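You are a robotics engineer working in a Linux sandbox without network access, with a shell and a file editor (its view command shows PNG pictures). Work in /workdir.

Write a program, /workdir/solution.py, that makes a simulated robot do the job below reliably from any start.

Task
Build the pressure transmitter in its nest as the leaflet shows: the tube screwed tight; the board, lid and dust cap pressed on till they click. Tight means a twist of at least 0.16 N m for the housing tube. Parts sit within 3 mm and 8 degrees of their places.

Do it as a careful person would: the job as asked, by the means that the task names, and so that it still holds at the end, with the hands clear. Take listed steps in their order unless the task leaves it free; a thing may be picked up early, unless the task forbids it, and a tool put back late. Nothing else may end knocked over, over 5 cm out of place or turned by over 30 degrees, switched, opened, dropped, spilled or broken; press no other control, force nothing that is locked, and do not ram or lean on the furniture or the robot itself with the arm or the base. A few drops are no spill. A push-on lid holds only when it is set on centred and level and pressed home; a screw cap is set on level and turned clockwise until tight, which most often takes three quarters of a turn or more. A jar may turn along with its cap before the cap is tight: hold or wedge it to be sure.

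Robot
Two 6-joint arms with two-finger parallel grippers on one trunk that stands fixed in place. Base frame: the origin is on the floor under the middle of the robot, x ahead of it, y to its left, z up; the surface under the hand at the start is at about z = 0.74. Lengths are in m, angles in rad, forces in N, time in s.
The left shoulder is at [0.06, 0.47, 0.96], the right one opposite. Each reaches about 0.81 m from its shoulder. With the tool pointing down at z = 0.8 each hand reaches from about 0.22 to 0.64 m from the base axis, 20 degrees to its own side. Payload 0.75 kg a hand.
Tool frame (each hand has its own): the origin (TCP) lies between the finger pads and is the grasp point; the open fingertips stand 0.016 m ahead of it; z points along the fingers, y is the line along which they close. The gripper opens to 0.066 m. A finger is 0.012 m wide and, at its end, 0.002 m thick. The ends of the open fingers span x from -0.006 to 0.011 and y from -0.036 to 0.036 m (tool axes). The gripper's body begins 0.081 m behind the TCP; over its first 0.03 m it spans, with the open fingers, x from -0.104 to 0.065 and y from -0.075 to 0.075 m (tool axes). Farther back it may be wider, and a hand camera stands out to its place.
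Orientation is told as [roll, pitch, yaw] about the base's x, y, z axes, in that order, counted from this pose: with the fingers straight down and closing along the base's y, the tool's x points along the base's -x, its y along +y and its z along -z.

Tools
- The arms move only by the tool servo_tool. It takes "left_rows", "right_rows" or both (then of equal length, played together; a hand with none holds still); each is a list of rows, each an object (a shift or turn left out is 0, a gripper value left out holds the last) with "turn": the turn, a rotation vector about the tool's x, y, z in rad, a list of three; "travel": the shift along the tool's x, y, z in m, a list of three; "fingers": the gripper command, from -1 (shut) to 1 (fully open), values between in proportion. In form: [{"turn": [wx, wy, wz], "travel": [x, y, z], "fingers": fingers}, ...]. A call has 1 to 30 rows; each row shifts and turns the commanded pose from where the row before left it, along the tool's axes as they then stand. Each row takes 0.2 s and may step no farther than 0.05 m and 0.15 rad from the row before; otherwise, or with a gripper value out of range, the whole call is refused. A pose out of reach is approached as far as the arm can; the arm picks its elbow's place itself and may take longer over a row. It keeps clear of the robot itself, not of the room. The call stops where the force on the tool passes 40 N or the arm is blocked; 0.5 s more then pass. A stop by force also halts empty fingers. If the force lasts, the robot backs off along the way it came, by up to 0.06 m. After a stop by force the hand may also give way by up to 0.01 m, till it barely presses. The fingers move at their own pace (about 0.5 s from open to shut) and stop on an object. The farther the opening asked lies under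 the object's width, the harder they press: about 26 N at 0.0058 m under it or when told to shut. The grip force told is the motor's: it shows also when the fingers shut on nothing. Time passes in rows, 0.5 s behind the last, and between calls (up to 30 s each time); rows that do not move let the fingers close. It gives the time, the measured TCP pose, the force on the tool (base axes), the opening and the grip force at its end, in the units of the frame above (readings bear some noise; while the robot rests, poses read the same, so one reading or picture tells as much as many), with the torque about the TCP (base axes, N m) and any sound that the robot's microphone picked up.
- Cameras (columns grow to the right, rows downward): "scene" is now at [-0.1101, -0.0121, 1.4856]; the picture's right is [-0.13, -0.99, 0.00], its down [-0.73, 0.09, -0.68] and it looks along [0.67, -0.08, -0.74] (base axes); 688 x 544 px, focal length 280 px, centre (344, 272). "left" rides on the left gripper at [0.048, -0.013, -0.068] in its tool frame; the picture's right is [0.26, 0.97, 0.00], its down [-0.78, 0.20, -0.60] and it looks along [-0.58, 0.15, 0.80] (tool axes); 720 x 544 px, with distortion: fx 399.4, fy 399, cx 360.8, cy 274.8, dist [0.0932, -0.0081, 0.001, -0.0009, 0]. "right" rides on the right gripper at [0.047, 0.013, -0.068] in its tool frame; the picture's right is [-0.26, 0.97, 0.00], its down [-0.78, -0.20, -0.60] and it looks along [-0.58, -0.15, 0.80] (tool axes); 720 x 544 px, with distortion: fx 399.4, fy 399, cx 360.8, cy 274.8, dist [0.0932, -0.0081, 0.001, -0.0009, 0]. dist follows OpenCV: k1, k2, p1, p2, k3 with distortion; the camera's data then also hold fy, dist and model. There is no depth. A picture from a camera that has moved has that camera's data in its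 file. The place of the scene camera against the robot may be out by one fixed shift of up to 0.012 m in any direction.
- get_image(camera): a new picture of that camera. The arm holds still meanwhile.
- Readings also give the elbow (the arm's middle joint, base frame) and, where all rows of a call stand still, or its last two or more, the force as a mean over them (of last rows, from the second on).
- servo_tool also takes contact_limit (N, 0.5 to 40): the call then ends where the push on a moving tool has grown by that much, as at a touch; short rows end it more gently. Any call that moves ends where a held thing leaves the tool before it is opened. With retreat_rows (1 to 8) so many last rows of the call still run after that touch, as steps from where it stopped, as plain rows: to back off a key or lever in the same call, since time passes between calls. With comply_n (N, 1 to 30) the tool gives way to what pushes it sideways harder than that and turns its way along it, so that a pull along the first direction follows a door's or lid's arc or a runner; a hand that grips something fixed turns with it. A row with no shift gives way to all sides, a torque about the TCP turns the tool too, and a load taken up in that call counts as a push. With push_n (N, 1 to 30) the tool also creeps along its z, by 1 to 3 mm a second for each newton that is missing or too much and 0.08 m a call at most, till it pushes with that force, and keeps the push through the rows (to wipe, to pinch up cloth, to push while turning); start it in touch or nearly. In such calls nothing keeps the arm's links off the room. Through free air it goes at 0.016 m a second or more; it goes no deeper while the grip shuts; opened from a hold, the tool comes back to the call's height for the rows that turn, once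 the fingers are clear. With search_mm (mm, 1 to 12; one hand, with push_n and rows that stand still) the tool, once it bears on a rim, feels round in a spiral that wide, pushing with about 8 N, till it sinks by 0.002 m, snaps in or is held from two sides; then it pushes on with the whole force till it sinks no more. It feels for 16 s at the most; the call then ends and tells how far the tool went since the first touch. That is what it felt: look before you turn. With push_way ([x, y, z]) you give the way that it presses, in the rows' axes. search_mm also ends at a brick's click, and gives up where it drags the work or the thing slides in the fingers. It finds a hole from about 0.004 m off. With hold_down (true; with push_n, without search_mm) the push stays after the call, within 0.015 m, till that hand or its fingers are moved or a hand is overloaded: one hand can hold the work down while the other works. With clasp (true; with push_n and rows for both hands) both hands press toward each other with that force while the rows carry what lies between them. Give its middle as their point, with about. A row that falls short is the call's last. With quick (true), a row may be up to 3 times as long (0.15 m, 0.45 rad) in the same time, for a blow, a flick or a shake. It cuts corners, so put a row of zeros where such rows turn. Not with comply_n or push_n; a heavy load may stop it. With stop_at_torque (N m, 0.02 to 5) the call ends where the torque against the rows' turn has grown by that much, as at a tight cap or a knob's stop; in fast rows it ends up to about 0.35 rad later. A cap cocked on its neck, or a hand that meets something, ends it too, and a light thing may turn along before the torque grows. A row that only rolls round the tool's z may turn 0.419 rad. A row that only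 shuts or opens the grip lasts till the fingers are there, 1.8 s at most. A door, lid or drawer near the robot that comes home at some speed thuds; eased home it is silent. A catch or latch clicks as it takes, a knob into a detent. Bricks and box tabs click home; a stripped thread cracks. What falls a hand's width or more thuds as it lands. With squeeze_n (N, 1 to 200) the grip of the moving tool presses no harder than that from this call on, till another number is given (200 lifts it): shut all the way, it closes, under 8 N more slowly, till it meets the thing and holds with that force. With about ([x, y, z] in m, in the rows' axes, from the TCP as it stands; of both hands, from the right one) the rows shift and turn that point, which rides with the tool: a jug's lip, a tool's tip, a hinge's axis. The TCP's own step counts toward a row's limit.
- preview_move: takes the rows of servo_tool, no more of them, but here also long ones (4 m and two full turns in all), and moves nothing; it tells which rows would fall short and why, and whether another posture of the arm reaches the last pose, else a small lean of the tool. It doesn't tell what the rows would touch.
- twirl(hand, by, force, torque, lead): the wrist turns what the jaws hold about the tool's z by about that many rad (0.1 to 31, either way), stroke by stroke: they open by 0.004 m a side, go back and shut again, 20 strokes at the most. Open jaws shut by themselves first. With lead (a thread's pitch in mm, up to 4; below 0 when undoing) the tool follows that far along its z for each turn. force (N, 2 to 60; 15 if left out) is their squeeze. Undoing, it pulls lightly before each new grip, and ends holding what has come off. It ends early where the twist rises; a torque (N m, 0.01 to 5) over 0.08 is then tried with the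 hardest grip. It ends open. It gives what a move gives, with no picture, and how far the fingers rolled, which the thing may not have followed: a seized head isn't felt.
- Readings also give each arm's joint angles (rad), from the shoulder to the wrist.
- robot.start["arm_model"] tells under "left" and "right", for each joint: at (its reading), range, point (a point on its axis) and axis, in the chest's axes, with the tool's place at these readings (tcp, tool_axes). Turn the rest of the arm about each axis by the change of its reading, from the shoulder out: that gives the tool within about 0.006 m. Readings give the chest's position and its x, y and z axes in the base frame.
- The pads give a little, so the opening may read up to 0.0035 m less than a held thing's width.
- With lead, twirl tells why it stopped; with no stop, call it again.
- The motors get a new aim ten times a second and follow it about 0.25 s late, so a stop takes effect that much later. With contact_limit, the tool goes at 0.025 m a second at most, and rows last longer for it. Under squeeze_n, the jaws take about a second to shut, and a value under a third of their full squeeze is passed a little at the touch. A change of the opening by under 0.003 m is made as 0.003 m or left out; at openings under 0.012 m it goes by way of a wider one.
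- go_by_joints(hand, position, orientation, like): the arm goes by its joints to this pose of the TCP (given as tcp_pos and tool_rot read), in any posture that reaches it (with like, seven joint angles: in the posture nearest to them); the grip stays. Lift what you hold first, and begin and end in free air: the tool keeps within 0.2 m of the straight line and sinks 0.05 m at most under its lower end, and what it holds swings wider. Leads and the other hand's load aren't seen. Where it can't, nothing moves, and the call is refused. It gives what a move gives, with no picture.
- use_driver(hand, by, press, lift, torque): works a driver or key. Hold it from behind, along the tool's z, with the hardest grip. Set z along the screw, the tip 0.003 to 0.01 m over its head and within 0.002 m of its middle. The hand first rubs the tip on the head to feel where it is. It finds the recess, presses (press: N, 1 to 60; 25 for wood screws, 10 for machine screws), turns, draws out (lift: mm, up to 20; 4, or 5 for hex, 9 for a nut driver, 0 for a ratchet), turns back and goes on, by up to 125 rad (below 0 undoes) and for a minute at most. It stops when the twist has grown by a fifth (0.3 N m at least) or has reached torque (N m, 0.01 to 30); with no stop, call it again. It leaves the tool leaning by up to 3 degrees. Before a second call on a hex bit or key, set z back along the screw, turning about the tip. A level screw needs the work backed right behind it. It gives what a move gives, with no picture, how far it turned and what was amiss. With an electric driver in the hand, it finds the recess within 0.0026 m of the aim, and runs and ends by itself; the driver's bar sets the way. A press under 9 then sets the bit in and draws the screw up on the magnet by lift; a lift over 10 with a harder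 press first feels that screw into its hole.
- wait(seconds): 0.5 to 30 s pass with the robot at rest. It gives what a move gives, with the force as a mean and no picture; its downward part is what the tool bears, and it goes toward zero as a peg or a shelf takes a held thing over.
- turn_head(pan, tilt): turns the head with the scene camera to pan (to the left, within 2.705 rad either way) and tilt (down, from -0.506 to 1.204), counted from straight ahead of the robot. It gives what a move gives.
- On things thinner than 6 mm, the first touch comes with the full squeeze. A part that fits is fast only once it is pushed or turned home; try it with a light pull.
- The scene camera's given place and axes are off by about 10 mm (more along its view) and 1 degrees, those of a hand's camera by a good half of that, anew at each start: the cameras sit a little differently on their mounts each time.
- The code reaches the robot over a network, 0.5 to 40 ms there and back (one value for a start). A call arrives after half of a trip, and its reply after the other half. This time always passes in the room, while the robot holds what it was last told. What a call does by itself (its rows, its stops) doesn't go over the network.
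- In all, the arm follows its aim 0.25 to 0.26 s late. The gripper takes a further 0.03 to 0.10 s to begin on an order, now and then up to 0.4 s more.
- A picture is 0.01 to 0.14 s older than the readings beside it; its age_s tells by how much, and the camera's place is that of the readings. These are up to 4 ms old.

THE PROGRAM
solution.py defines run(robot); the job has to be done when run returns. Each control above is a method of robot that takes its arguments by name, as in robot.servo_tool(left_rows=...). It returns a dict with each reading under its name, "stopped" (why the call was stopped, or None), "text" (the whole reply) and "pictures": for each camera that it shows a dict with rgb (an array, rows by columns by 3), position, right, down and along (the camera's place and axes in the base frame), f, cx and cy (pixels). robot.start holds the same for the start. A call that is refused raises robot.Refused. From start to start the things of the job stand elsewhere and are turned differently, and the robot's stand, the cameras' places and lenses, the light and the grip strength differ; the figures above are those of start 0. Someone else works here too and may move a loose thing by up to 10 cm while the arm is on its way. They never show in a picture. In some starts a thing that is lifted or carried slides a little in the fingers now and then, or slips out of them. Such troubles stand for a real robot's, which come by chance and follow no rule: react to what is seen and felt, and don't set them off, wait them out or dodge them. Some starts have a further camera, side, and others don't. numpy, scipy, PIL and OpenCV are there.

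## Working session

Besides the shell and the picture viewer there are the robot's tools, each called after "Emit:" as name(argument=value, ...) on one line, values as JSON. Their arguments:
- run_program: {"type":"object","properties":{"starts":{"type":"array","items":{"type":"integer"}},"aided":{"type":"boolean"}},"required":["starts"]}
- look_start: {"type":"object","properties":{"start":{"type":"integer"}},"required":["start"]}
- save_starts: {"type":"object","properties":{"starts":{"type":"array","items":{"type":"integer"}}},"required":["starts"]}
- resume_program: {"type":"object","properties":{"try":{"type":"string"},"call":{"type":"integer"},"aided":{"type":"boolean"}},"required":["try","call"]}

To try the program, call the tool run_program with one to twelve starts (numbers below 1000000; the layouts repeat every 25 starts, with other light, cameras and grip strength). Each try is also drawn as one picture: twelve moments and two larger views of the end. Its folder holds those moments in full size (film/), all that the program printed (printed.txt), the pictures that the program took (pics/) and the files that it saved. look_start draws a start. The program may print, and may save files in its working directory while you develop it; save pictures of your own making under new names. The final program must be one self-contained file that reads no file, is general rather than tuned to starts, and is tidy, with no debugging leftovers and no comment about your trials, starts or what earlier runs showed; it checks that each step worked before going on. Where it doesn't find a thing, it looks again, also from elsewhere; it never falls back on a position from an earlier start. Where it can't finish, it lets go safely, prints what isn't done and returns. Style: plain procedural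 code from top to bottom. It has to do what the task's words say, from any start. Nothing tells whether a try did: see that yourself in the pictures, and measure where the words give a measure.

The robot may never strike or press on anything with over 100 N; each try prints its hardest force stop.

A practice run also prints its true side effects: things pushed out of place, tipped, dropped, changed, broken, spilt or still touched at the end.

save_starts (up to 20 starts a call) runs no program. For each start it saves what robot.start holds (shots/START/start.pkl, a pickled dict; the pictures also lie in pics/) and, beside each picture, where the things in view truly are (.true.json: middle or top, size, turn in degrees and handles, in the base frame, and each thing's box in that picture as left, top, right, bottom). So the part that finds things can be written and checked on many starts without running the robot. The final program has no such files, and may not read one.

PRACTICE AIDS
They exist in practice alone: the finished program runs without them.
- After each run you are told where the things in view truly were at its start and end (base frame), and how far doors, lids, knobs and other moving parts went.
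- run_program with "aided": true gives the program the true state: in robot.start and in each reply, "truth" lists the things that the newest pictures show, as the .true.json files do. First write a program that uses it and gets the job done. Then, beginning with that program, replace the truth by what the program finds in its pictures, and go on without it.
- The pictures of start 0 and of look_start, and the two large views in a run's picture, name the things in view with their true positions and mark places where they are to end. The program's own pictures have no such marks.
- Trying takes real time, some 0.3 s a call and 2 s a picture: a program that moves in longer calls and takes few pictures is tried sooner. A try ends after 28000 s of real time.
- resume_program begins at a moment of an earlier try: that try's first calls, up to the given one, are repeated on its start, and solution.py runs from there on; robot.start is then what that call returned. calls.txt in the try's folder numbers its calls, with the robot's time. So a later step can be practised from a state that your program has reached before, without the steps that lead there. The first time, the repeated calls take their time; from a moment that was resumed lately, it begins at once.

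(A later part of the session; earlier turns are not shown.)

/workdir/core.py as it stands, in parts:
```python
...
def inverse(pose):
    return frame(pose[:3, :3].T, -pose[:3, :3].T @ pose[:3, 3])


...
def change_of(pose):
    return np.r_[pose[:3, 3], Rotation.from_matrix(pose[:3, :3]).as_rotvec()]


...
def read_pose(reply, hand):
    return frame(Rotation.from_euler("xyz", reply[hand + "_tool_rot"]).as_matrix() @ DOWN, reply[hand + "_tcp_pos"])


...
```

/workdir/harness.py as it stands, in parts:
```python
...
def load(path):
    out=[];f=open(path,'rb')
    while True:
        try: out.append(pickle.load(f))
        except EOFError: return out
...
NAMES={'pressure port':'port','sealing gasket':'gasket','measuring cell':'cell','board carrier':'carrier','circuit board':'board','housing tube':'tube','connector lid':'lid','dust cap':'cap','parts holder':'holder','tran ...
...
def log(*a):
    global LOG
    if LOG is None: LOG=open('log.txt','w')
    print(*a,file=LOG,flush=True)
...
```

```bash
cd /workdir && awk '$1>=596 && $1<=622' runs/051_start56/log.txt | cut -c1-190; echo; awk '$1>=495 && $1<=520' runs/051_start57/log.txt | grep -v inch | cut -c1-190; awk '$1>=560 && $1<=830' runs/051_start57/log.txt | grep -v "inch\|settle\|(0,)" | cut -c1-170 | head -70
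```

```text
597 gauge right True rel [ 0.1 -0.4  9.8 -5.6  4.3  0. ] intool [ 2.01  0.24 17.68] axis [-589.   -5. -808.] sup 0.67
597 line_up right True 
598 inch right True [-0.1  1.1  0.9  3.6 -2.7  2. ] z863.4 push 0 F[4.6, 7.0, 1.3] w38.4
599 inch right True [-0.2  0.4 -0.9  0.9 -1.9  1.3] z862.3 push 0 F[-5.9, -8.7, 1.2] w38.4
600 inch right True [-0.2 -0.1 -1.6 -0.9 -2.2  1.2] z861.9 push 0 F[-5.3, -6.6, 3.2] w38.4
601 inch right True [-0.4 -0.3  0.4 -0.3 -2.5  0.4] z859.6 push 0 F[-0.5, -1.3, 2.9] w38.4
602 inch right True [-0.3 -0.8 -0.6 -3.  -3.1  1.7] z858.2 push 0 F[0.1, 0.0, 3.6] w38.4
603 inch right True [-0.3 -0.8 -1.9 -3.6 -4.9 -0.2] z858.1 push 0 F[-1.8, -4.0, 4.5] w38.4
604 inch right True [-0.2 -0.7 -2.  -0.4 -1.3  2.4] z858.1 push 0 F[-4.8, -7.3, 4.7] w38.4
605 inch right True [ 0.  -0.2 -2.   2.2 -3.9  2.8] z858.1 push 2 F[-3.5, -5.1, 4.6] w38.4
605 lower right  8 calls left 1.6
612 HEARD  snap
613 play right False stopped in row 1 (right hand): the force on the tool passed its limit at 40 N (the readings are from after the stop); the commanded pose is now the measured one
613 bear right False (1,) z[433.1   35.8  828.46] F[-0.6, 0.4, -3.9] twist 0.04 w0.0
615 insert right  
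621 inspect  True lid rel [-0.1  0.2  0.1  4.8  1.9  0. ] sup 0.95 TRUE [450  50 873] yaw -130.0 tilt 0
621 fasten  True lid
621 note_built   lid

498 bear right True (0,) z[ 408.16 -224.35  747.69] F[-1.9, -1.0, -0.1] twist -0.05 w51.0
501 bear right True (0,) z[ 407.47 -224.94  748.36] F[-2.5, 0.6, -0.4] twist -0.01 w51.0
501 settle right True 6 calls [ 0.2  0.3  0.2  1.7  1.  -4.1]
502 set_fingers right True -> 38.7 32.7N
503 pick right  
504 play right RAISED Lost() w0.0
504 travel right RAISED Lost() w0.0
504 insert right RAISED Lost() w0.0
506 empty right  
510 examine   tube True [ 421.9  -242.89  758.72] lean 91 TRUE [ 417 -242  761] yaw -140.0 tilt 91
510 fasten  False tube
513 plan   tube cost 10.73 right relay False q [0.26 0.72 1.71 0.74 1.03 0.84] [ 0.6   0.93  1.13  1.14  0.82 -1.68] w40 skew 0.00
516 resight   tube True [ 421.09 -245.24  758.22] lean 90 TRUE [ 417 -242  761] yaw -140.0 tilt 91
518 resight   tube True [ 420.84 -245.1   757.6 ] lean 90 TRUE [ 417 -242  761] yaw -140.0 tilt 91
580 lower right  32 calls left 0.0
581 bear right True (1,) z[506.61   8.05 828.34] F[-3.7, -3.6, 3.8] twist 0.06 w38.7
583 insert right  
588 inspect  True tube rel [-0.1  0.2  4.5  1.2  0.9 -0. ] sup 0.88 TRUE [500   0 830] yaw -85.0 tilt 0
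597 set_fingers right True -> 39.4 33.5N
604 set_fingers right True -> 39.4 32.8N
611 set_fingers right True -> 39.0 33.1N
620 set_fingers right True -> 39.3 33.0N
627 set_fingers right True -> 39.5 33.2N
633 set_fingers right True -> 39.1 32.9N
641 set_fingers right True -> 39.3 32.9N
648 set_fingers right True -> 39.5 32.5N
655 set_fingers right True -> 39.3 33.2N
661 set_fingers right True -> 39.1 33.1N
667 set_fingers right True -> 39.5 32.5N
674 set_fingers right True -> 39.3 33.0N
681 set_fingers right True -> 39.3 33.2N
688 set_fingers right True -> 39.5 33.1N
696 set_fingers right True -> 39.4 33.0N
704 set_fingers right True -> 38.9 33.0N
714 set_fingers right True -> 39.4 33.1N
721 set_fingers right True -> 39.4 32.6N
722 play right False stopped in row 13 (right hand): the torque grew by the amount asked; the commanded pose is now the measured one
723 bear right True (4, 0.44999999999999996) z[507.09  -3.01 851.82] F[11.6, 14.2, 3.7] twist 0.20 w38.9
724 bear right True (4, 0.44999999999999996) z[506.87  -3.76 852.12] F[12.1, 13.5, 3.2] twist 0.16 w38.9
725 bear right True (4, 0.44999999999999996) z[507.16  -4.5  852.2 ] F[6.5, 7.5, 2.5] twist 0.26 w39.0
726 bear right True (4, 0.44999999999999996) z[506.74  -5.95 852.52] F[10.3, 9.9, 4.3] twist 0.23 w39.0
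726 is_tight right False 
734 set_fingers right True -> 39.5 33.1N
735 play right False stopped in row 3 (right hand): the torque grew by the amount asked; the commanded pose is now the measured one
736 bear right True (4, 0.44999999999999996) z[504.84  -4.34 848.09] F[9.9, 9.9, 4.4] twist 0.23 w39.4
737 bear right True (4, 0.44999999999999996) z[505.17  -4.58 848.1 ] F[7.0, 6.2, 2.3] twist 0.24 w39.4
738 bear right True (4, 0.44999999999999996) z[505.4   -4.96 848.37] F[6.5, 7.5, 1.7] twist 0.25 w39.4
739 bear right True (4, 0.44999999999999996) z[505.77  -5.33 848.37] F[6.8, 6.9, 3.1] twist 0.25 w39.4
739 is_tight right False 
747 set_fingers right True -> 39.4 33.3N
748 play right False stopped in row 3 (right hand): the torque grew by the amount asked; the commanded pose is now the measured one
749 bear right True (4, 0.44999999999999996) z[506.13  -4.51 849.4 ] F[-10.7, -8.6, 0.4] twist 0.13 w39.5
750 bear right True (4, 0.44999999999999996) z[506.34  -5.73 849.61] F[-11.8, -10.1, 0.1] twist 0.07 w39.5
751 bear right True (4, 0.44999999999999996) z[506.5   -6.16 849.82] F[-10.2, -8.8, 0.0] twist 0.12 w39.5
752 bear right True (4, 0.44999999999999996) z[506.51  -6.48 849.87] F[-9.5, -8.5, -0.1] twist 0.17 w39.5
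752 is_tight right False 
759 set_fingers right True -> 39.4 32.8N
760 play right False stopped in row 3 (right hand): the torque grew by the amount asked; the commanded pose is now the measured one
761 bear right True (4, 0.44999999999999996) z[506.58  -2.3  853.09] F[-5.7, -4.7, 0.3] twist 0.16 w39.5
762 bear right True (4, 0.44999999999999996) z[507.32  -2.96 853.09] F[1.1, 1.2, 1.5] twist 0.18 w39.5
763 bear right True (4, 0.44999999999999996) z[507.85  -3.28 853.2 ] F[0.8, 1.9, 2.2] twist 0.23 w39.5
764 bear right True (4, 0.44999999999999996) z[508.37  -3.69 853.31] F[0.9, 0.9, 1.6] twist 0.25 w39.5
764 is_tight right False 
773 set_fingers right True -> 39.4 33.3N
774 play right False stopped in row 3 (right hand): the torque grew by the amount asked; the commanded pose is now the measured one
775 bear right True (4, 0.44999999999999996) z[505.94  -4.01 850.06] F[-0.7, -0.5, 0.7] twist 0.12 w39.5
776 bear right True (4, 0.44999999999999996) z[506.18  -4.54 850.25] F[-5.9, -5.2, 0.3] twist 0.25 w39.5
777 bear right True (4, 0.44999999999999996) z[506.45  -5.49 850.53] F[-9.6, -9.0, -0.7] twist 0.22 w39.5
778 bear right True (4, 0.44999999999999996) z[506.76  -6.   850.63] F[-6.5, -5.9, -0.4] twist 0.23 w39.5
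778 is_tight right False 
785 set_fingers right True -> 39.3 33.5N
786 play right False stopped in row 3 (right hand): the torque grew by the amount asked; the commanded pose is now the measured one
787 bear right True (4, 0.44999999999999996) z[505.81  -3.3  849.29] F[-6.1, -5.2, -0.6] twist 0.18 w39.5
788 bear right True (4, 0.44999999999999996) z[506.26  -3.9  849.46] F[0.6, 0.0, 1.7] twist 0.09 w39.5
789 bear right True (4, 0.44999999999999996) z[506.72  -4.42 849.66] F[-8.4, -7.4, -0.3] twist 0.20 w39.5
790 bear right True (4, 0.44999999999999996) z[506.62  -4.69 849.74] F[-8.7, -6.8, -0.7] twist 0.33 w39.5
790 is_tight right True 
791 bear right True (2,) z[506.47  -4.59 849.74] F[-2.9, -2.3, 0.8] twist 0.00 w39.5
793 screw_tube  True 
799 inspect  True tube rel [ 0.1 -0.3  0.2 -1.7 -0.5 -0. ] sup 0.87 TRUE [500   0 825] yaw -87.0 tilt 0
799 fasten  True tube
799 note_built   tube
804 plan   lid cost 2.99 right relay False q [ 0.66  0.77  1.46 -0.12  0.5   0.23] [ 0.81  0.86  0.86 -0.01  1.    0.03] w40 skew 0.00
807 resight   lid True [ 519.63 -128.73  753.41] lean 0 TRUE [ 515 -127  754] yaw -12.0 tilt 0
```

```bash
cd /workdir && python3 - <<'E'
import harness as H, numpy as np
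L=H.load('runs/051_start56/replies.pkl')
for i in range(604,617):
    n,k,r=L[i]
    if 'right_tcp_pos' in r: print(i,n,r['clock'],np.array(r['right_tcp_pos'])*1000,r['right_tool_rot'],r['right_wrist_force'],r['right_opening'],r['right_gripper_force'],r['text'].partition('head pan')[2][25:300].replace('\n',' | '))
E
grep -n "plan   lid\|set_fingers" runs/051_start56/log.txt | tail -4; ls runs/051_start56/pics | tail -22
```

```text
604 servo_tool 921.8 [446.9  41.7 885.1] [0.047, -0.623, 0.724] [-4.8, -7.3, 4.7] 0.0384 29.4 
605 servo_tool 922.8 [446.7  41.3 885.1] [0.047, -0.62, 0.723] [-3.5, -5.1, 4.6] 0.0384 28.7 
606 servo_tool 923.9 [446.8  41.3 885.1] [0.047, -0.62, 0.723] [-0.9, -1.7, 7.3] 0.0384 28.8 
607 servo_tool 925.0 [446.9  41.3 885. ] [0.049, -0.62, 0.721] [0.6, 0.7, 9.6] 0.0384 29.4 
608 servo_tool 926.1 [446.9  41.2 885. ] [0.051, -0.618, 0.721] [0.5, 0.9, 11.5] 0.0384 29.1 
609 servo_tool 927.3 [446.6  41.1 884.9] [0.044, -0.618, 0.721] [-1.9, -2.3, 12.7] 0.0384 28.4 
610 servo_tool 928.4 [446.8  41.3 884.9] [0.044, -0.616, 0.721] [3.5, 4.7, 17.4] 0.0384 29.0 
611 servo_tool 929.5 [447.   41.4 884.7] [0.047, -0.618, 0.721] [7.9, 11.5, 19.4] 0.0384 29.0 
612 servo_tool 930.7 [442.6  36.7 874.2] [0.044, -0.588, 0.728] [0.1, 1.3, 14.0] 0.0376 28.8 d: snap
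613 servo_tool 931.4 [431.3  28.5 845.3] [0.028, -0.513, 0.736] [-0.6, 0.4, -3.9] 0.0 22.2 s so far: 1, the hardest at 40 N | stopped in row 1 (right hand): the force on the tool passed its limit at 40 N (the readings are from after the stop); the commanded pose is now the measured one
614 servo_tool 932.3 [432.3  28.1 846. ] [0.033, -0.515, 0.731] [4.7, 6.8, -3.2] 0.0112 0.5 s so far: 1, the hardest at 40 N
615 servo_tool 935.0 [435.9  31.6 905.1] [0.045, -0.565, 0.726] [0.9, 1.6, -6.4] 0.0112 0.0 s so far: 1, the hardest at 40 N
616 servo_tool 936.0 [435.4  31.7 906.4] [0.05, -0.562, 0.723] [0.5, 0.8, -5.4] 0.066 0.0 s so far: 1, the hardest at 40 N
400:550 set_fingers left True -> 39.6 29.1N
410:566 plan   lid cost 4.08 right relay False q [ 0.75  1.01  1.05  0.05  0.45 -0.07] [ 0.96  0.74  1.17 -0.17  0.62  0.28] w40 skew 0.00
426:585 set_fingers right True -> 38.4 29.4N
470:644 set_fingers left True -> 16.8 13.7N
667_left.json
667_left.png
668_right.json
668_right.png
673_scene.json
673_scene.png
676_left.json
676_left.png
678_left.json
678_left.png
695_left.json
695_left.png
696_right.json
696_right.png
701_left.json
701_left.png
702_right.json
702_right.png
728_left.json
728_left.png
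729_right.json
729_right.png
```

```bash
cd /workdir && cat > t29.py <<'E'
import harness as H, numpy as np, glob, sys, pickle,re
def light(path):
    out=[];f=open(path,'rb')
    while True:
        try: n,k,r=pickle.load(f)
        except EOFError: return out
        if isinstance(r,dict): r.pop('pictures',None)
        out.append((n,k,r))
res={}
for p in sorted(sum([glob.glob(f'runs/{g}/log.txt') for g in sys.argv[1:]],[])):
    L=light(p.replace('log.txt','replies.pkl'));name=None;low=None
    for l in open(p):
        w=l.split()
        if len(w)<3 or not w[0].isdigit(): continue
        if w[1]=='plan': name=w[2]
        if w[1]=='lower' and name in('board','lid','cap'): low=int(w[0]);h=w[2]
        if w[1]=='bear' and '(1,)' in l and low:
            m=int(w[0]);a=L[low][2];b=L[m][2];d=(np.array(b[h+'_tcp_pos'])-a[h+'_tcp_pos'])*1000
            snap=[i-low for i in range(low-3,m+1) if 'snap' in L[i][2].get('text','')]
            sl=np.degrees(np.arccos(np.cos(a[h+'_tool_rot'][0])*np.cos(a[h+'_tool_rot'][1])))
            res.setdefault(name,[]).append(f"{p[5:8]}_{p.split('start')[1].split('/')[0]} n{m-low-1} s{snap} dz{d[2]:.0f} dr{np.hypot(*d[:2]):.0f} g{a[h+'_gripper_force']:.0f} a{sl:.0f}");low=None
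for k,v in res.items():
    print(k)
    for i in range(0,len(v),4): print('  ',' | '.join(x.ljust(40) for x in v[i:i+4]))
E
python3 t29.py '046*' '049*' '051*'
```

```text
board
   046_18 n1 s[1] dz-1 dr0 g28 a36          | 046_69 n0 s[0] dz0 dr0 g33 a19           | 046_75 n3 s[3] dz-1 dr0 g33 a20          | 046_76 n3 s[3] dz-1 dr0 g25 a18         
   046_77 n2 s[2] dz-1 dr0 g33 a11          | 046_78 n4 s[4] dz-1 dr0 g28 a6           | 046_79 n1 s[1] dz-1 dr1 g27 a34          | 046_82 n2 s[2] dz-1 dr0 g33 a36         
   046_91 n0 s[0] dz0 dr0 g32 a11           | 049_40 n4 s[4] dz-1 dr1 g33 a17          | 049_41 n3 s[3] dz-1 dr1 g28 a11          | 049_42 n2 s[0] dz0 dr0 g27 a29          
   049_43 n2 s[2] dz-1 dr0 g25 a37          | 049_44 n3 s[3] dz-1 dr1 g33 a18          | 049_46 n4 s[4] dz-1 dr1 g25 a18          | 049_47 n4 s[4] dz-1 dr1 g32 a30         
   049_48 n3 s[3] dz-1 dr0 g33 a21          | 049_49 n4 s[4] dz-1 dr0 g29 a4           | 049_92 n2 s[2] dz-1 dr0 g25 a29          | 051_48 n2 s[2] dz-1 dr1 g34 a20         
   051_50 n0 s[0] dz0 dr0 g28 a19           | 051_51 n2 s[2] dz-1 dr1 g23 a17          | 051_52 n2 s[2] dz-1 dr1 g25 a11          | 051_53 n2 s[0] dz0 dr0 g33 a6           
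   051_54 n3 s[3] dz-1 dr0 g33 a41          | 051_55 n0 s[0] dz0 dr0 g29 a12           | 051_56 n2 s[2] dz-1 dr0 g29 a14          | 051_57 n4 s[4] dz-1 dr0 g33 a36         
   051_58 n5 s[5] dz-1 dr1 g33 a15          | 051_59 n3 s[3] dz-1 dr1 g33 a2           | 051_60 n2 s[2] dz-1 dr0 g26 a13         
lid
   046_18 n6 s[6] dz-1 dr0 g27 a9           | 046_69 n7 s[7] dz-1 dr1 g33 a1           | 046_75 n8 s[8] dz-1 dr0 g33 a18          | 046_76 n8 s[8] dz-1 dr1 g25 a16         
   046_77 n5 s[5] dz-2 dr1 g34 a46          | 046_78 n7 s[7] dz-1 dr2 g28 a5           | 046_79 n7 s[7] dz-5 dr2 g27 a40          | 046_82 n2 s[2] dz-1 dr2 g33 a24         
   046_91 n5 s[5] dz-1 dr1 g32 a4           | 049_40 n8 s[8] dz-1 dr0 g33 a18          | 049_41 n8 s[8] dz-1 dr1 g28 a5           | 049_42 n7 s[7] dz-1 dr1 g28 a13         
   049_43 n8 s[8] dz-1 dr0 g25 a9           | 049_44 n8 s[8] dz-1 dr1 g34 a1           | 049_46 n4 s[4] dz-1 dr1 g25 a17          | 049_47 n7 s[7] dz-1 dr1 g33 a23         
   049_49 n3 s[3] dz-1 dr1 g30 a22          | 049_92 n6 s[6] dz-1 dr0 g25 a13          | 051_48 n7 s[7] dz-1 dr0 g33 a17          | 051_50 n2 s[2] dz-1 dr1 g28 a14         
   051_51 n2 s[2] dz-2 dr0 g23 a14          | 051_52 n5 s[5] dz-1 dr1 g26 a45          | 051_53 n4 s[4] dz-1 dr0 g33 a6           | 051_54 n6 s[6] dz-1 dr1 g33 a29         
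   051_55 n3 s[3] dz-1 dr1 g29 a32          | 051_56 n7 s[7] dz-40 dr20 g29 a36        | 051_57 n4 s[4] dz-1 dr0 g34 a24          | 051_58 n7 s[7] dz-4 dr3 g33 a36         
   051_59 n7 s[7] dz-1 dr1 g33 a30          | 051_60 n4 s[4] dz-2 dr1 g26 a14         
cap
   046_18 n4 s[] dz-5 dr2 g13 a21           | 046_69 n5 s[] dz-5 dr0 g12 a3            | 046_75 n5 s[] dz-1 dr1 g13 a29           | 046_76 n5 s[] dz-5 dr2 g14 a22          
   046_77 n5 s[] dz-5 dr2 g12 a21           | 046_78 n5 s[] dz-4 dr1 g13 a8            | 046_79 n4 s[4] dz-3 dr3 g14 a40          | 046_82 n4 s[4] dz-1 dr2 g12 a22         
   046_91 n3 s[3] dz-1 dr0 g16 a8           | 049_40 n5 s[] dz-0 dr0 g13 a17           | 049_41 n3 s[] dz-4 dr0 g14 a7            | 049_42 n4 s[4] dz-2 dr0 g14 a15         
   049_43 n5 s[5] dz-3 dr1 g13 a20          | 049_44 n5 s[] dz-7 dr1 g13 a3            | 049_46 n5 s[] dz-4 dr2 g14 a20           | 049_47 n5 s[] dz-4 dr1 g13 a29          
   049_49 n4 s[] dz-4 dr2 g14 a20           | 049_92 n4 s[4] dz-1 dr1 g14 a30          | 051_48 n5 s[5] dz-5 dr1 g13 a19          | 051_50 n5 s[] dz-6 dr2 g14 a23          
   051_51 n5 s[] dz-2 dr0 g13 a22           | 051_52 n5 s[5] dz-1 dr0 g15 a21          | 051_53 n5 s[] dz-5 dr1 g13 a7            | 051_54 n5 s[] dz-1 dr0 g13 a39          
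   051_55 n5 s[] dz-1 dr0 g14 a24           | 051_56 n4 s[4] dz-1 dr0 g14 a15          | 051_57 n5 s[] dz0 dr0 g13 a24            | 051_58 n5 s[] dz-5 dr3 g16 a22          
   051_59 n5 s[] dz-0 dr0 g12 a41           | 051_60 n5 s[] dz-0 dr0 g15 a43          
port
   049_42 n80 s[] dz29 dr101 g14 a19       
```

```bash
cd /workdir && cat > t30.py <<'E'
import harness as H, numpy as np, glob, sys, pickle,re, core as c
from t29 import light
for p in sorted(sum([glob.glob(f'runs/{g}/log.txt') for g in sys.argv[2:]],[])):
    L=light(p.replace('log.txt','replies.pkl'));s=p[5:8]+'_'+p.split('start')[1].split('/')[0]
    for l in open(p):
        w=l.split()
        if len(w)>3 and w[1]=='bear' and '(4,' in l:
            n=int(w[0]);h=w[2];a,b=c.read_pose(L[n-1][2],h),c.read_pose(L[n][2],h);t=np.array(L[n][2][h+'_torque'])
            d=c.change_of(b@c.inverse(a))[3:]
            s+=f" [{np.degrees(d[2]):.1f}° {t@-b[:3,2]:.2f} {t[2]:.2f}]"
        if len(w)>3 and w[1]=='is_tight': s+=f" {w[3]} a{np.degrees(np.arccos(-b[2,2])):.0f} g{L[n][2][h+'_gripper_force']:.0f}\n      "
    print(s.rstrip())
E
sed -i 's/^for p in sorted(sum/for p in [] if __name__!="__main__" else sorted(sum/' t29.py; python3 t30.py x '049*' '051*'
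```

```text
049_40 [-1.0° 0.26 0.31] [-0.2° 0.41 0.25] True a19 g33
049_41 [-1.1° 0.23 0.23] [-0.2° 0.31 0.30] True a2 g28
049_42 [-0.4° 0.41 0.33] True a13 g27
049_43 [-0.8° 0.36 0.24] True a14 g24
049_44 [-1.0° 0.24 0.24] [-0.2° 0.38 0.38] True a1 g33
049_46 [-1.5° 0.17 0.04] [-0.2° 0.36 0.23] True a22 g26
049_47 [-0.2° 0.34 0.20] True a27 g33
049_48
049_49 [-0.1° 0.35 0.35] True a3 g29
049_92 [-0.8° 0.35 0.41] True a12 g26
051_48 [-0.3° 0.38 0.29] True a18 g33
051_50 [-0.6° 0.20 0.13] [-0.1° 0.30 0.18] [0.1° 0.36 0.26] True a22 g28
051_51 [-0.8° 0.27 0.25] [-0.4° 0.33 0.16] True a19 g23
051_52 [-1.3° 0.21 0.17] [-0.5° 0.35 0.21] True a13 g26
051_53 [-1.2° 0.20 0.18] [-0.1° 0.37 0.36] True a3 g33
051_54 [-0.3° 0.41 0.22] True a29 g33
051_55 [-0.6° 0.24 0.20] [-0.2° 0.34 0.34] True a13 g29
051_56 [-0.4° 0.39 0.31] True a10 g29
051_57 [-0.4° 0.20 0.06] [-0.4° 0.16 0.10] [-0.6° 0.26 0.18] [-0.1° 0.23 0.13] False a27 g32
       [-0.8° 0.22 0.21] [-0.4° 0.24 0.19] [-0.3° 0.24 0.20] [-0.4° 0.25 0.23] False a27 g33
       [-0.7° 0.13 -0.03] [-0.5° 0.07 -0.04] [-0.6° 0.12 -0.05] [-0.5° 0.18 0.02] False a26 g33
       [-0.8° 0.16 -0.05] [-0.6° 0.18 0.03] [-0.6° 0.23 0.08] [-0.3° 0.25 0.12] False a28 g33
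       [-1.0° 0.13 0.03] [-0.3° 0.25 0.04] [-0.4° 0.23 0.03] [-0.4° 0.23 0.04] False a27 g32
       [-1.3° 0.18 0.10] [-0.9° 0.09 0.11] [-0.9° 0.20 0.05] [-0.0° 0.33 0.17] True a27 g33
051_58 [-0.4° 0.38 0.28] True a20 g33
051_59 [-0.2° 0.54 0.54] True a1 g33
051_60 [-1.3° 0.15 0.10] [-0.9° 0.27 0.20] [-0.1° 0.41 0.34] True a13 g26
```

```bash
cd /workdir && awk '$1>=62 && $1<=100' runs/051_start59/log.txt | grep -v "^port\|inch" | cut -c1-170; echo; awk '$1>=405 && $1<=480' runs/051_start60/log.txt | cut -c1-130 | awk 'NR%2==0 || $2!="inch"' | head -50
```

```text
62 examine   cap True [ 448.97 -119.91  748.14] lean 0 TRUE [ 449 -116  748] yaw 134.0 tilt 0
62 take_stock   
65 plan   port cost 0.13 left relay False q [-0.59  0.36  2.13 -0.    0.66 -0.07] [-0.55  0.8   1.23  0.    1.11 -0.54] w41 skew 0.00
68 resight   port True [342.12 280.69 763.33] lean 0 TRUE [336 283 766] yaw -59.0 tilt 0
70 resight   port True [341.72 280.72 762.91] lean 0 TRUE [336 283 766] yaw -59.0 tilt 0
73 bear left True (0,) z[341.93 279.93 800.99] F[-0.8, 0.2, -1.4] twist -0.01 w52.0
77 bear left True (0,) z[342.32 280.84 801.48] F[-1.2, 0.4, -1.5] twist -0.02 w52.0
77 settle left True 6 calls [-0.6 -0.1 -0.4 -0.2 -2.6  3.8]
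81 bear left True (0,) z[342.07 280.98 764.61] F[-0.4, -0.5, -1.8] twist -0.02 w52.0
81 settle left True 3 calls [-0.4 -0.3  0.2  2.5  0.3 -0.4]
82 set_fingers left True -> 40.6 32.7N
83 play left RAISED Lost() w11.4
83 glide left RAISED Lost() w11.4
83 pick left RAISED Lost() w11.4
85 empty left  
89 examine   port True [343.3  283.81 764.16] lean 0 TRUE [337 287 766] yaw -60.0 tilt 0
89 fasten  False port
92 plan   port cost 0.19 left relay False q [-0.58  0.36  2.13 -0.    0.66 -0.04] [-0.55  0.8   1.23 -0.    1.11  0.5 ] w41 skew 0.00
95 resight   port True [343.02 284.39 763.62] lean 0 TRUE [337 287 766] yaw -60.0 tilt 0
97 resight   port True [343.09 284.37 763.2 ] lean 0 TRUE [337 287 766] yaw -60.0 tilt 0

406 bear right True (0,) z[505.4  110.65 896.39] F[-2.6, -4.9, -3.6] twist 0.05 w38.8
406 settle right True 9 calls [ 0.9  0.2  0.8  2.3 -0.5  1.1]
408 gauge right True rel [-1.   0.5 73.3 -0.9  2.8  0. ] intool [4.22 0.11 4.51] axis [-812.   -0. -583.] sup 0.84
410 inch right True [-0.1 -0.7 -1.3 -4.2  4.1 -1.3] z858.5 push 0 F[4.9, 5.4, -2.9] w38.8
412 bear right True (0,) z[505.81 110.76 896.79] F[-3.0, -3.8, -2.8] twist 0.01 w38.8
412 settle right True 4 calls [ 0.5  0.1  0.3 -1.3  1.8 -1.2]
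414 gauge right True rel [-0.1  0.3 73.5 -0.6 -2.4  0. ] intool [4.26 0.12 4.8 ] axis [-812.    0. -583.] sup 0.85
414 line_up right True 
415 inch right True [ 0.2 -1.3 -0.2 -1.8  6.7 -5.8] z854.9 push 0 F[-6.3, -7.8, 0.5] w38.8
417 inch right True [-1.1 -1.4 -2.5 -4.4  5.7  0.8] z850.9 push 0 F[0.1, -1.0, 1.0] w38.8
419 inch right True [ 0.6  0.2  0.8  2.2  1.1 -1.7] z845.7 push 0 F[-2.6, -3.3, 1.1] w38.8
421 inch right True [ 0.9 -0.   1.  -0.  -4.3  2.2] z842.2 push 0 F[-8.1, -13.1, -0.1] w38.8
423 inch right True [-0.2  0.6  1.7  4.8 -2.1  4.5] z836.2 push 0 F[-7.1, -10.6, 1.2] w38.8
425 inch right True [-0.7 -0.4 -0.4 -0.2 -0.5  5. ] z833.5 push 0 F[-4.5, -8.4, 0.3] w38.8
427 inch right True [ 1.3 -0.6  0.   2.3 -7.6 -0.4] z831.7 push 0 F[-6.6, -10.1, -0.2] w38.8
429 inch right True [ -1.3  -2.3  -4.  -12.7  10.8  -0. ] z832.0 push 0 F[0.7, 1.1, 1.9] w38.8
431 inch right True [-1.5 -0.2 -2.8 -2.1  9.8  2.7] z830.0 push 0 F[-1.1, -3.3, 1.8] w37.4
433 inch right True [-0.4 -0.1 -1.5 -3.1  0.9  7.2] z828.2 push 0 F[-2.2, -2.6, 2.4] w37.4
435 inch right True [ 1.1 -1.2 -0.8 -7.5 -6.1  4.8] z826.3 push 0 F[-1.6, -2.0, 0.8] w37.4
437 inch right True [-0.   1.1  0.8  7.3  0.   3.9] z821.2 push 0 F[-4.4, -6.2, 1.2] w37.4
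439 inch right True [ 0.5 -0.8 -1.2  0.  -1.5 -0.1] z818.2 push 0 F[-5.0, -7.6, 2.7] w37.4
441 inch right True [ 0.1 -1.1 -1.9 -5.  -3.1  6.4] z818.0 push 0 F[-1.0, -0.9, 2.4] w37.4
443 inch right True [ 0.5  0.2  2.4  4.9 -8.3  2. ] z812.5 push 0 F[-4.3, -6.7, 1.9] w37.4
445 inch right True [-0.4 -0.5 -0.8 -8.1  3.9  0.9] z808.4 push 0 F[-4.7, -7.6, 0.7] w37.1
447 inch right True [-0.4  0.1  0.  -1.3  6.5 -4.8] z804.5 push 0 F[-3.1, -3.8, 1.4] w37.1
449 inch right True [ 0.   0.1 -0.6 -4.5 -0.9 -2.2] z801.2 push 0 F[-4.0, -7.6, 2.3] w37.1
451 inch right True [ 0.   0.2 -0.3 -5.4 -1.9  2.4] z797.6 push 0 F[-3.0, -4.5, 1.9] w37.1
453 inch right True [-0.4 -0.2 -1.2 -7.1 -1.7  1. ] z795.5 push 0 F[-3.9, -4.8, 1.4] w37.1
455 inch right True [-0.5 -0.3 -1.8 -5.1  2.  -2.3] z795.1 push 0 F[-5.7, -9.5, 4.7] w37.1
457 inch right True [-0.3  0.1 -2.1 -2.  -0.4  2.6] z791.6 push 0 F[-4.4, -7.7, 3.3] w37.1
459 inch right True [-1.  -0.3 -2.  -6.2 -1.4  1.2] z791.6 push 2 F[-4.8, -7.9, 4.8] w37.1
461 inch right True [-0.7  0.5 -1.9  4.1 -0.3  2.2] z791.5 push 4 F[-0.7, -1.3, 7.4] w37.1
461 lower right  47 calls left 3.8
463 gauge right True rel [ -0.6  -0.9   7.5  -8.3 -80.1   1.6] intool [7.73 0.3  1.65] axis [-761.    6. -649.] sup 0.57
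466 gauge right True rel [   1.6   -2.    77.6   -4.1 -137.4    4.6] intool [8.51 0.09 0.56] axis [-724.   -1. -689.] sup 0.82
467 inch right True [ 10.8  -3.4  -0.4 -17.1  -7.7 -42.5] z857.6 push 0 F[-10.8, -14.0, -2.2] w37.1
469 inch right True [ 0.9 -1.2 -1.  -4.4 -0.7  3.5] z858.2 push 0 F[-12.5, -17.7, -2.3] w37.1
471 inch right True [-0.2 -0.6 -4.3 -3.2  0.4 -1. ] z861.5 push 0 F[5.2, 8.4, -0.8] w37.1
473 inch right True [-0.1 -0.3 -2.1 -2.7 -0.6 -1.1] z859.3 push 0 F[7.1, 10.4, -1.2] w37.1
474 bear right True (0,) z[510.14 114.37 901.56] F[-8.4, -12.2, -3.6] twist 0.02 w37.1
475 inch right True [-0.7 -0.4 -2.3 -3.2  3.5 -2.1] z859.4 push 0 F[4.5, 5.5, -1.5] w37.1
477 inch right True [-0.3  0.8  3.7  3.6 -2.2  1.8] z853.5 push 0 F[14.0, 17.2, -5.8] w37.1
479 bear right True (0,) z[509.81 114.22 895.72] F[-6.3, -8.3, -4.1] twist 0.05 w37.1
479 settle right True 13 calls [ 0.3 -0.2  0.4 -3.4 -5.8  5.7]
```

```bash
cd /workdir && cat > t31.py <<'E'
import numpy as np, glob, sys, pickle
from t29 import light
import harness as H
for p in sorted(sum([glob.glob(f'runs/{g}/log.txt') for g in sys.argv[1:]],[])):
    L=light(p.replace('log.txt','replies.pkl'));last={}
    for i,(n,k,r) in enumerate(L):
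        t=r.get('truth') if isinstance(r,dict) else None
        for x in (t['things'] if isinstance(t,dict) else t or []): last[H.NAMES.get(x['name'])]=(i,x)
    o=np.array(last['port'][1]['centre']);s=p[5:8]+'_'+p.split('start')[1].split('/')[0]
    for nm in('gasket','cell','carrier','board'):
        i,x=last[nm];d=((np.array(x['centre'])-o)*1000).round().astype(int);s+=f" {nm[:3]}@{i} {d[0]},{d[1]},{d[2]} t{x['tilt']}"+(f" y{x['yaw']:.0f}" if nm=='carrier' else '')
    print(s,'tube@',[l.split()[0] for l in open(p) if 'note_built   tube' in l])
E
python3 t31.py '049*' '051*'
```

```text
049_40 gas@466 1,0,20 t0 cel@466 1,0,29 t0 car@600 0,0,42 t0 y88 boa@624 0,0,59 t0 tube@ ['566']
049_41 gas@463 0,0,20 t0 cel@463 1,0,29 t0 car@591 0,0,42 t0 y-92 boa@591 0,0,59 t0 tube@ ['533']
049_42 gas@526 0,0,20 t0 cel@526 0,1,29 t0 car@684 0,0,42 t0 y-92 boa@684 0,0,59 t0 tube@ ['618']
049_43 gas@511 0,0,20 t0 cel@511 0,0,29 t0 car@662 0,0,42 t0 y89 boa@662 0,0,59 t0 tube@ ['600']
049_44 gas@588 0,0,20 t0 cel@588 1,0,29 t0 car@725 0,0,42 t0 y89 boa@725 0,0,59 t0 tube@ ['661']
049_46 gas@606 0,0,20 t0 cel@606 -1,0,29 t0 car@803 0,0,42 t0 y88 boa@803 0,0,59 t0 tube@ ['714']
049_47 gas@481 0,-1,20 t0 cel@481 0,-1,29 t0 car@639 1,0,42 t0 y87 boa@717 1,0,59 t0 tube@ ['635']
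049_48 gas@346 1,0,20 t0 cel@346 0,-1,29 t0 car@346 1,-1,42 t0 y-89 boa@346 1,-1,59 t0 tube@ []
049_49 gas@460 0,0,20 t0 cel@460 0,-1,29 t0 car@599 0,0,42 t0 y90 boa@600 0,0,59 t0 tube@ ['533']
049_92 gas@507 0,0,20 t0 cel@507 0,0,29 t0 car@641 1,0,42 t0 y-92 boa@641 1,0,59 t0 tube@ ['585']
051_48 gas@445 -1,-1,20 t0 cel@445 -1,0,29 t0 car@596 0,-1,42 t0 y-91 boa@596 0,-1,59 t0 tube@ ['540']
051_50 gas@447 0,0,20 t0 cel@447 1,0,29 t0 car@612 0,-1,42 t0 y89 boa@612 0,-1,59 t0 tube@ ['545']
051_51 gas@451 1,0,20 t0 cel@451 1,0,29 t0 car@634 0,-1,42 t0 y84 boa@634 0,-1,59 t0 tube@ ['569']
051_52 gas@477 1,0,20 t0 cel@477 1,0,29 t0 car@577 0,0,42 t0 y90 boa@646 0,0,59 t0 tube@ ['573']
051_53 gas@551 0,0,20 t0 cel@551 0,0,29 t0 car@677 1,0,42 t0 y-95 boa@677 1,0,59 t0 tube@ ['619']
051_54 gas@505 1,0,20 t0 cel@505 1,0,29 t0 car@656 0,0,42 t0 y-95 boa@715 0,0,59 t0 tube@ ['652']
051_55 gas@426 1,0,20 t0 cel@426 1,0,29 t0 car@501 0,0,42 t0 y88 boa@549 0,0,59 t0 tube@ ['497']
051_56 gas@470 0,0,20 t0 cel@470 0,0,29 t0 car@565 0,0,42 t0 y-91 boa@620 0,0,60 t0 tube@ ['561']
051_57 gas@586 1,0,20 t0 cel@586 1,-1,29 t0 car@803 0,0,42 t0 y89 boa@856 0,0,59 t0 tube@ ['799']
051_58 gas@586 0,0,20 t0 cel@586 0,0,29 t0 car@691 -1,0,42 t0 y-90 boa@746 -1,0,59 t0 tube@ ['687']
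051_59 gas@540 1,0,20 t0 cel@540 1,0,29 t0 car@625 1,-1,42 t0 y84 boa@699 1,-1,59 t0 tube@ ['620']
051_60 gas@537 0,-1,20 t0 cel@537 0,-1,29 t0 car@681 0,-1,42 t0 y92 boa@681 0,-1,59 t0 tube@ ['629']
```

```bash
cd /workdir && cat > t32.py <<'E'
import numpy as np, glob, sys, pickle
from t29 import light
import harness as H
for p in sorted(sum([glob.glob(f'runs/{g}/log.txt') for g in sys.argv[1:]],[])):
    L=light(p.replace('log.txt','replies.pkl'));seq=[]
    nb={l.split()[2]:int(l.split()[0]) for l in open(p) if ' note_built ' in l}
    if 'tube' not in nb: continue
    ins=[int(l.split()[0]) for l in open(p) if ' inspect  True tube' in l][0]
    for i,(n,k,r) in enumerate(L):
        t=r.get('truth') if isinstance(r,dict) else None
        for x in (t['things'] if isinstance(t,dict) else t or []):
            if x['name']=='board carrier' and i>=nb['carrier']-1:
                y=int((x['yaw'])%180-90)
                ph='C' if i<=nb['carrier'] else 'b' if i<nb['board']-8 else 'B' if i<=nb['board'] else 't' if i<ins-8 else 'T' if i<=ins else 'S'
                if not seq or seq[-1][1]!=y: seq.append((ph,y))
    print(p[5:8]+'_'+p.split('start')[1].split('/')[0],' '.join(f'{a}{b}' for a,b in seq))
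E
python3 t32.py '043*' '046*' '049*' '051*' | paste - - - | column -t -s $'\t'; python3 - <<'E'
import json
print(open('/workdir/nests.json').read()[:600])
E
```

```text
{"0": [0.4581792529106734, 0.009137262704738199], "1": [0.4326927996364551, -0.01055683079557111], "2": [0.5082179227562098, 0.10703554729157466], "3": [0.45896376304317826, -0.07514309460261286], "4": [0.5401965681829889, 0.05298816400465574], "5": [0.44918333812718203, 0.06077134114193718], "6": [0.4253664025976556, 0.025345069752147738], "7": [0.5181108277524848, -0.011588669670875133], "8": [0.46910161555369273, 0.011978120669303555], "9": [0.4911202620574849, 0.208440326247604], "10": [0.5096676332503276, 0.08671841559868411], "11": [0.461716288646441, 0.040702624902475476], "12": [0.4405bash: column: command not found
```

```bash
cd /workdir && python3 t32.py '043*' '046*' '049*' '051*' | cut -c1-60 | paste - - - | expand -t 50
```

```text
043_19 C-1 b-2 b-1 B-2 B-1 t0 S-2                 043_23 C-2 b-1 b0 b-1 t0 t-2 t-4 t-5 t-4 t-5 S-6 S-7 S-9 S-1                                        043_24 C0 b1 t-1 t0 S-1 S-2 S-1 S-2 S-1 S0 S1 S0
043_69 C2 b1 b2 b1 b2 t1 S0 S1 S0 S1 S0 S1 S2 S1  043_71 C0 b-1 b0 b-1 b0 B-1 t0 t-1 S-2 S-3 S-4 S-3                                                  046_18 C0 t1 t0 S-2 S-1 S-2 S-1 S-2 S-1 S-2 S-1 S0 S-1
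046_69 C2 b3 b4 b3 b4 t3 t2 S3 S2 S1 S2 S3 S2     046_75 C0 t-1 t-2 t-1 t-2 t-1 S-2 S-1 S-3 S-4 S-3 S-4 S-3 S-                                        046_76 C1 b0 b1 S0 S1 S0 S1 S2 S0 S1
046_77 C1 S0 S-1 S0 S-1                           046_78 C-2 b-1 b-2 b-3 B-2 t-3 t-4 S-5            046_79 C-1 b-2 b-1 b0 b-1 B0 t1 S-1 S0 S-1 S-2 S-1 S-2
046_82 C-1 b0 b1 b2 b3 b4 b3 b4 b5 b4 b5 b4 b5 b4 b5 B4 t5 t                                        046_91 C0 b-1 t0 t-1 t0 S-2 S-1 S-2 S-1 S-2 S-1 S-2 S-1 S-2                                         049_40 C1 b0 b1 b0 S-2 S-1 S-2
049_41 C-1 b-2 b-1 b-2 b-1 S-2 S-3 S-2 S-3 S-2 S-3 S-2 S-1 S                                        049_42 C1 b0 b-1 t0 T-1 S0 S-2 S-1 S-2            049_43 C0 b-1 b0 t1 S-1 S0 S-1
049_44 C1 S-1 S0 S-1 S0 S-1                       049_46 C-1 b0 t-1 t0 t-1 S-2 S-3 S-1 S-3 S-2      049_47 C-1 T-2 S-3 S-2 S-3 S-2 S-3
049_49 C1 b2 t1 t2 t1 t2 S0 S1 S0 S-1 S0          049_92 C0 b-1 b0 b-1 t0 S-2 S-1 S-2 S-1 S-2       051_48 C0 b1 b0 S1 S0 S-1 S0 S-1 S0 S-1 S0 S-1 S0 S-1
051_50 C0 b1 b0 t1 t-1 t0 t-1 S-2 S-3 S-2 S-1 S-2 S-1 S-2 S-                                        051_51 C0 b-1 b0 b-1 t-2 t-3 t-4 t-3 S-5 S-6 S-5 S-6                                                051_52 C1 S0 S1 S0 S-1 S0 S1 S0 S1 S0 S1 S0 S1 S2 S1 S0
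051_53 C0 b-1 b0 b-1 b-2 t-1 t-2 t-1 t-2 S-3 S-2 S-3 S-4 S-5                                        051_54 C-1 b0 b1 b0 b-1 b-3 b-4 b-3 b-4 t-3 t-4 t-3 T-4 S-5                                         051_55 C0 S-1 S-2 S-1 S-2
051_56 C0 b1 B0 t1 S-1 S-2 S-1                    051_57 C-1 b0 b1 b0 S-1 S-2 S-1 S-2 S-1 S-2 S-1 S0 S2 S1 S2                                         051_58 C-1 b0 t1 S0 S-1 S0 S1 S0
051_59 C-3 t-4 S-5 S-6 S-5 S-6 S-5 S-6 S-5 S-6    051_60 C1 b2 B1 t2 t3 t4 t5 t6 t5 t3 t2 t3 t2 t3 S2 S1 S2 S1                                        
```

```bash
cd /workdir && cat > t33.py <<'E'
import numpy as np, glob, sys, pickle
from t29 import light
for run in sys.argv[1:]:
    p=f'runs/{run}/log.txt'
    L=light(p.replace('log.txt','replies.pkl'));seq=[]
    print(run,[(l.split()[0],l.split()[2]) for l in open(p) if ' note_built ' in l])
    nb={l.split()[2]:int(l.split()[0]) for l in open(p) if ' note_built ' in l};s='';last=None
    for i,(n,k,r) in enumerate(L):
        t=r.get('truth') if isinstance(r,dict) else None
        d={x['name']:x for x in (t['things'] if isinstance(t,dict) else t or [])}
        if i>=nb['carrier']-1 and ('board carrier' in d or 'circuit board' in d) and n=='get_image':
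            g=lambda k: f"{d[k]['yaw']:.0f}" if k in d else '-'
            v=f"{g('board carrier')}/{g('circuit board') if i>nb['board'] else ''}/{g('measuring cell')}/{g('pressure port')}"
            if v!=last: s+=f" {i}:{v}"
            last=v
    print(s)
E
python3 t33.py 043_start23 051_start51 051_start59; python3 - <<'E'
from t29 import light
L=light('/workdir/runs/051_start59/replies.pkl')
for n,k,r in L[620:630]:
    if n=='get_image': print([x for x in (r['truth']['things'] if isinstance(r['truth'],dict) else r['truth']) if 'carrier' in x['name']], r['truth'].keys() if isinstance(r['truth'],dict) else '');break
E
```

```text
043_start23 [('231', 'port'), ('281', 'gasket'), ('339', 'cell'), ('418', 'carrier'), ('507', 'board'), ('694', 'tube'), ('763', 'lid'), ('857', 'cap')]
 417:-92//-12/90 459:-91//-12/90 512:-91/-91/-12/90 590:-95/-95/-/90 693:-103/-103/-/88 734:-/-103/-/88
051_start51 [('134', 'port'), ('180', 'gasket'), ('237', 'cell'), ('299', 'carrier'), ('367', 'board'), ('569', 'tube'), ('635', 'lid'), ('732', 'cap')]
 298:90//-106/-150 338:89//-106/-150 366:89//-105/-150 372:89/-91/-105/-150 452:87/-94/-/-150 568:84/-96/-/-152
051_start59 [('155', 'port'), ('208', 'gasket'), ('264', 'cell'), ('317', 'carrier'), ('398', 'board'), ('620', 'tube'), ('701', 'lid'), ('824', 'cap')]
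 316:87//20/-90 404:87/-93/20/-90 540:86/-94/20/-90 541:86/-94/-/-90 619:84/-96/-/-92 672:-/-96/-/-92
[{'name': 'board carrier', 'centre': [0.501, 0.199, 0.819], 'size': [0.033, 0.033, 0.025], 'yaw': 84.0, 'tilt': 0, 'foot_top_z': [0.806, 0.831]}] 
```

```bash
cd /workdir && cat > t33.py <<'E'
import numpy as np, glob, sys, pickle
from t29 import light
for run in sys.argv[1:]:
    p=f'runs/{run}/log.txt'
    L=light(p.replace('log.txt','replies.pkl'));seq=[]
    ev=[(int(l.split()[0]),l.split()[1]+(' '+l.split()[2] if l.split()[1] in('plan','note_built') else '')+(' '+l.split()[-1] if l.split()[1]=='lower' else '')) for l in open(p) if l.split() and l.split()[0].isdigit() and l.split()[1] in('lower','note_built','screw_tube','HEARD')]
    nb={l.split()[2]:int(l.split()[0]) for l in open(p) if ' note_built ' in l};s='';last=None
    for i,(n,k,r) in enumerate(L):
        t=r.get('truth') if isinstance(r,dict) else None
        d={x['name']:x for x in (t['things'] if isinstance(t,dict) else t or [])}
        if i>=nb['carrier']-1 and ('board carrier' in d or 'circuit board' in d) and n=='get_image':
            x=d.get('board carrier') or d['circuit board']
            ev.append((i-.1,f"{(x['yaw']%180-90):+.0f}"))
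    ev.sort();out=[]
    for i,e in ev:
        if i>=nb['carrier']-2 and (not out or out[-1][1]!=e or i-out[-1][0]>25): out.append((i,e))
    print(run,' '.join(f'{i:.0f}:{e.replace("note_built","OK").replace(" ","_")}' for i,e in out))
E
python3 t33.py 043_start23 046_start82 051_start51 051_start59 051_start60 051_start54 051_start53 046_start78 046_start75
```

```text
043_start23 417:-2 418:OK_carrier 423:-2 459:-1 495:lower_1.2 499:HEARD 506:-1 507:OK_board 512:-1 539:-1 583:lower_1.0 590:-5 689:screw_tube 693:-13 694:OK_tube 719:-13 748:lower_0.9 755:HEARD 763:OK_lid 823:lower_1.5 850:HEARD 857:OK_cap
046_start82 376:-1 377:OK_carrier 382:-1 408:-1 431:lower_13.3 432:+3 453:lower_13.4 454:+4 457:+5 484:+5 493:lower_1.3 495:HEARD 502:+4 503:OK_board 508:+4 553:lower_2.5 559:+4 593:+4 641:lower_0.9 648:+6 797:screw_tube 801:+6 802:OK_tube 835:+6 855:lower_1.4 857:HEARD 864:+6 865:OK_lid 917:lower_1.3 921:HEARD 929:OK_cap
051_start51 298:+0 299:OK_carrier 304:+0 333:+0 338:-1 357:lower_1.8 359:HEARD 366:-1 367:OK_board 372:-1 401:-1 445:lower_1.2 452:-3 563:screw_tube 568:-6 569:OK_tube 601:-6 625:lower_2.0 627:HEARD 634:-6 635:OK_lid 688:lower_2.0 725:HEARD 732:OK_cap
051_start59 316:-3 317:OK_carrier 323:-3 351:-3 377:-3 387:lower_1.4 390:HEARD 397:-3 398:OK_board 404:-3 447:lower_3.0 453:-3 479:-3 533:lower_-0.4 540:-4 613:screw_tube 619:-6 620:OK_tube 672:-6 686:lower_1.8 693:HEARD 701:OK_lid 780:lower_2.2 817:HEARD 824:OK_cap
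051_start60 315:+1 316:OK_carrier 321:+1 352:+1 362:lower_-0.4 364:HEARD 371:+1 372:OK_board 377:+1 407:+1 461:lower_3.8 462:+6 465:+5 531:lower_1.5 538:+3 623:screw_tube 628:+2 629:OK_tube 655:+2 671:lower_1.5 675:HEARD 683:OK_lid 732:lower_1.3 770:HEARD 777:OK_cap
051_start54 299:-1 300:OK_carrier 305:-1 331:-1 343:lower_9.7 344:+0 347:-1 354:-4 385:lower_0.6 388:HEARD 395:-4 396:OK_board 401:-4 426:lower_-0.8 432:-4 460:-4 498:lower_-0.2 505:-4 646:screw_tube 651:-5 652:OK_tube 690:-5 703:lower_1.8 709:HEARD 717:OK_lid 759:lower_2.0 794:HEARD 801:OK_cap
051_start53 361:+0 362:OK_carrier 367:+0 398:+0 408:-1 418:HEARD 418:lower_6.2 419:-2 428:OK_board 433:-2 465:lower_1.3 471:-2 498:-2 545:lower_0.4 552:-2 613:screw_tube 618:-5 619:OK_tube 652:-5 666:lower_1.6 670:HEARD 677:-5 678:OK_lid 758:lower_1.9 785:HEARD 792:OK_cap
046_start78 319:-2 320:OK_carrier 325:-2 353:-2 363:lower_0.8 367:HEARD 374:-2 375:OK_board 380:-2 406:lower_1.6 412:-2 443:-2 480:lower_0.4 487:-4 550:screw_tube 554:-5 555:OK_tube 589:-5 607:lower_1.5 614:HEARD 621:-5 622:OK_lid 673:lower_0.7
046_start75 345:+0 346:OK_carrier 351:+0 382:+0 411:lower_1.2 414:HEARD 421:+0 422:OK_board 427:+0 455:+0 490:lower_0.3 497:-1 601:screw_tube 605:-3 606:OK_tube 638:-3 645:-4 653:lower_1.5 661:HEARD 668:-4 669:OK_lid 737:lower_1.4
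```

```bash
cd /workdir && ls shots | head -3; ls shots/0 shots/0/pics; python3 -c "
import json;d=json.load(open([p for p in __import__('glob').glob('shots/0/pics/*scene.true.json')][0]));print(type(d), list(d.keys()) if isinstance(d,dict) else len(d))
for k,v in (d.items() if isinstance(d,dict) else []):
    if k!='things': print(k,v)
for x in (d['things'] if isinstance(d,dict) else d): print(x)
" | cut -c1-330; ls v | head -50
```

```text
0
1
10
shots/0:
pics
start.pkl

shots/0/pics:
000_left.json
000_left.png
000_left.true.json
000_right.json
000_right.png
000_right.true.json
000_scene.json
000_scene.png
000_scene.true.json
<class 'dict'> ['time_s', 'things']
time_s 0.0
{'name': 'pressure port', 'centre': [0.354, 0.103, 0.766], 'size': [0.041, 0.047, 0.052], 'yaw': 108.0, 'tilt': 0, 'foot_top_z': [0.74, 0.792], 'box': [274, 315, 291, 331]}
{'name': 'sealing gasket', 'centre': [0.497, 0.217, 0.772], 'size': [0.022, 0.022, 0.005], 'yaw': -84.0, 'tilt': 0, 'foot_top_z': [0.77, 0.775]}
{'name': 'measuring cell', 'centre': [0.35, 0.226, 0.747], 'size': [0.026, 0.026, 0.014], 'yaw': -161.0, 'tilt': 0, 'foot_top_z': [0.74, 0.754], 'box': [236, 327, 246, 337]}
{'name': 'board carrier', 'centre': [0.388, -0.038, 0.752], 'size': [0.033, 0.033, 0.025], 'yaw': 143.0, 'tilt': 0, 'foot_top_z': [0.74, 0.765], 'box': [325, 305, 335, 318]}
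{'name': 'circuit board', 'centre': [0.501, 0.182, 0.781], 'size': [0.024, 0.002, 0.038], 'yaw': -84.0, 'tilt': 0, 'foot_top_z': [0.762, 0.8], 'box': [253, 280, 262, 287]}
{'name': 'housing tube', 'centre': [0.398, -0.266, 0.761], 'size': [0.042, 0.042, 0.08], 'yaw': 33.0, 'tilt': 91, 'foot_top_z': [0.739, 0.782], 'box': [388, 287, 415, 313]}
{'name': 'connector lid', 'centre': [0.479, -0.174, 0.754], 'size': [0.04, 0.04, 0.029], 'yaw': -147.0, 'tilt': 0, 'foot_top_z': [0.74, 0.769], 'box': [362, 279, 374, 290]}
{'name': 'dust cap', 'centre': [0.555, -0.16, 0.748], 'size': [0.018, 0.018, 0.016], 'yaw': -34.0, 'tilt': 0, 'foot_top_z': [0.74, 0.756], 'box': [357, 266, 362, 273]}
{'name': 'parts holder', 'centre': [0.496, 0.227, 0.757], 'size': [0.13, 0.06, 0.035], 'yaw': -84.0, 'tilt': 0, 'foot_top_z': [0.74, 0.775], 'box': [224, 280, 267, 306]}
a.png
b.png
cal1.pkl
cal19.pkl
cal4.pkl
cal9.pkl
f1.txt
f2.txt
l.txt
m0.png
m1.png
o1.txt
o2.txt
p1.txt
p2.txt
port.txt
rest.txt
stack.pkl
```

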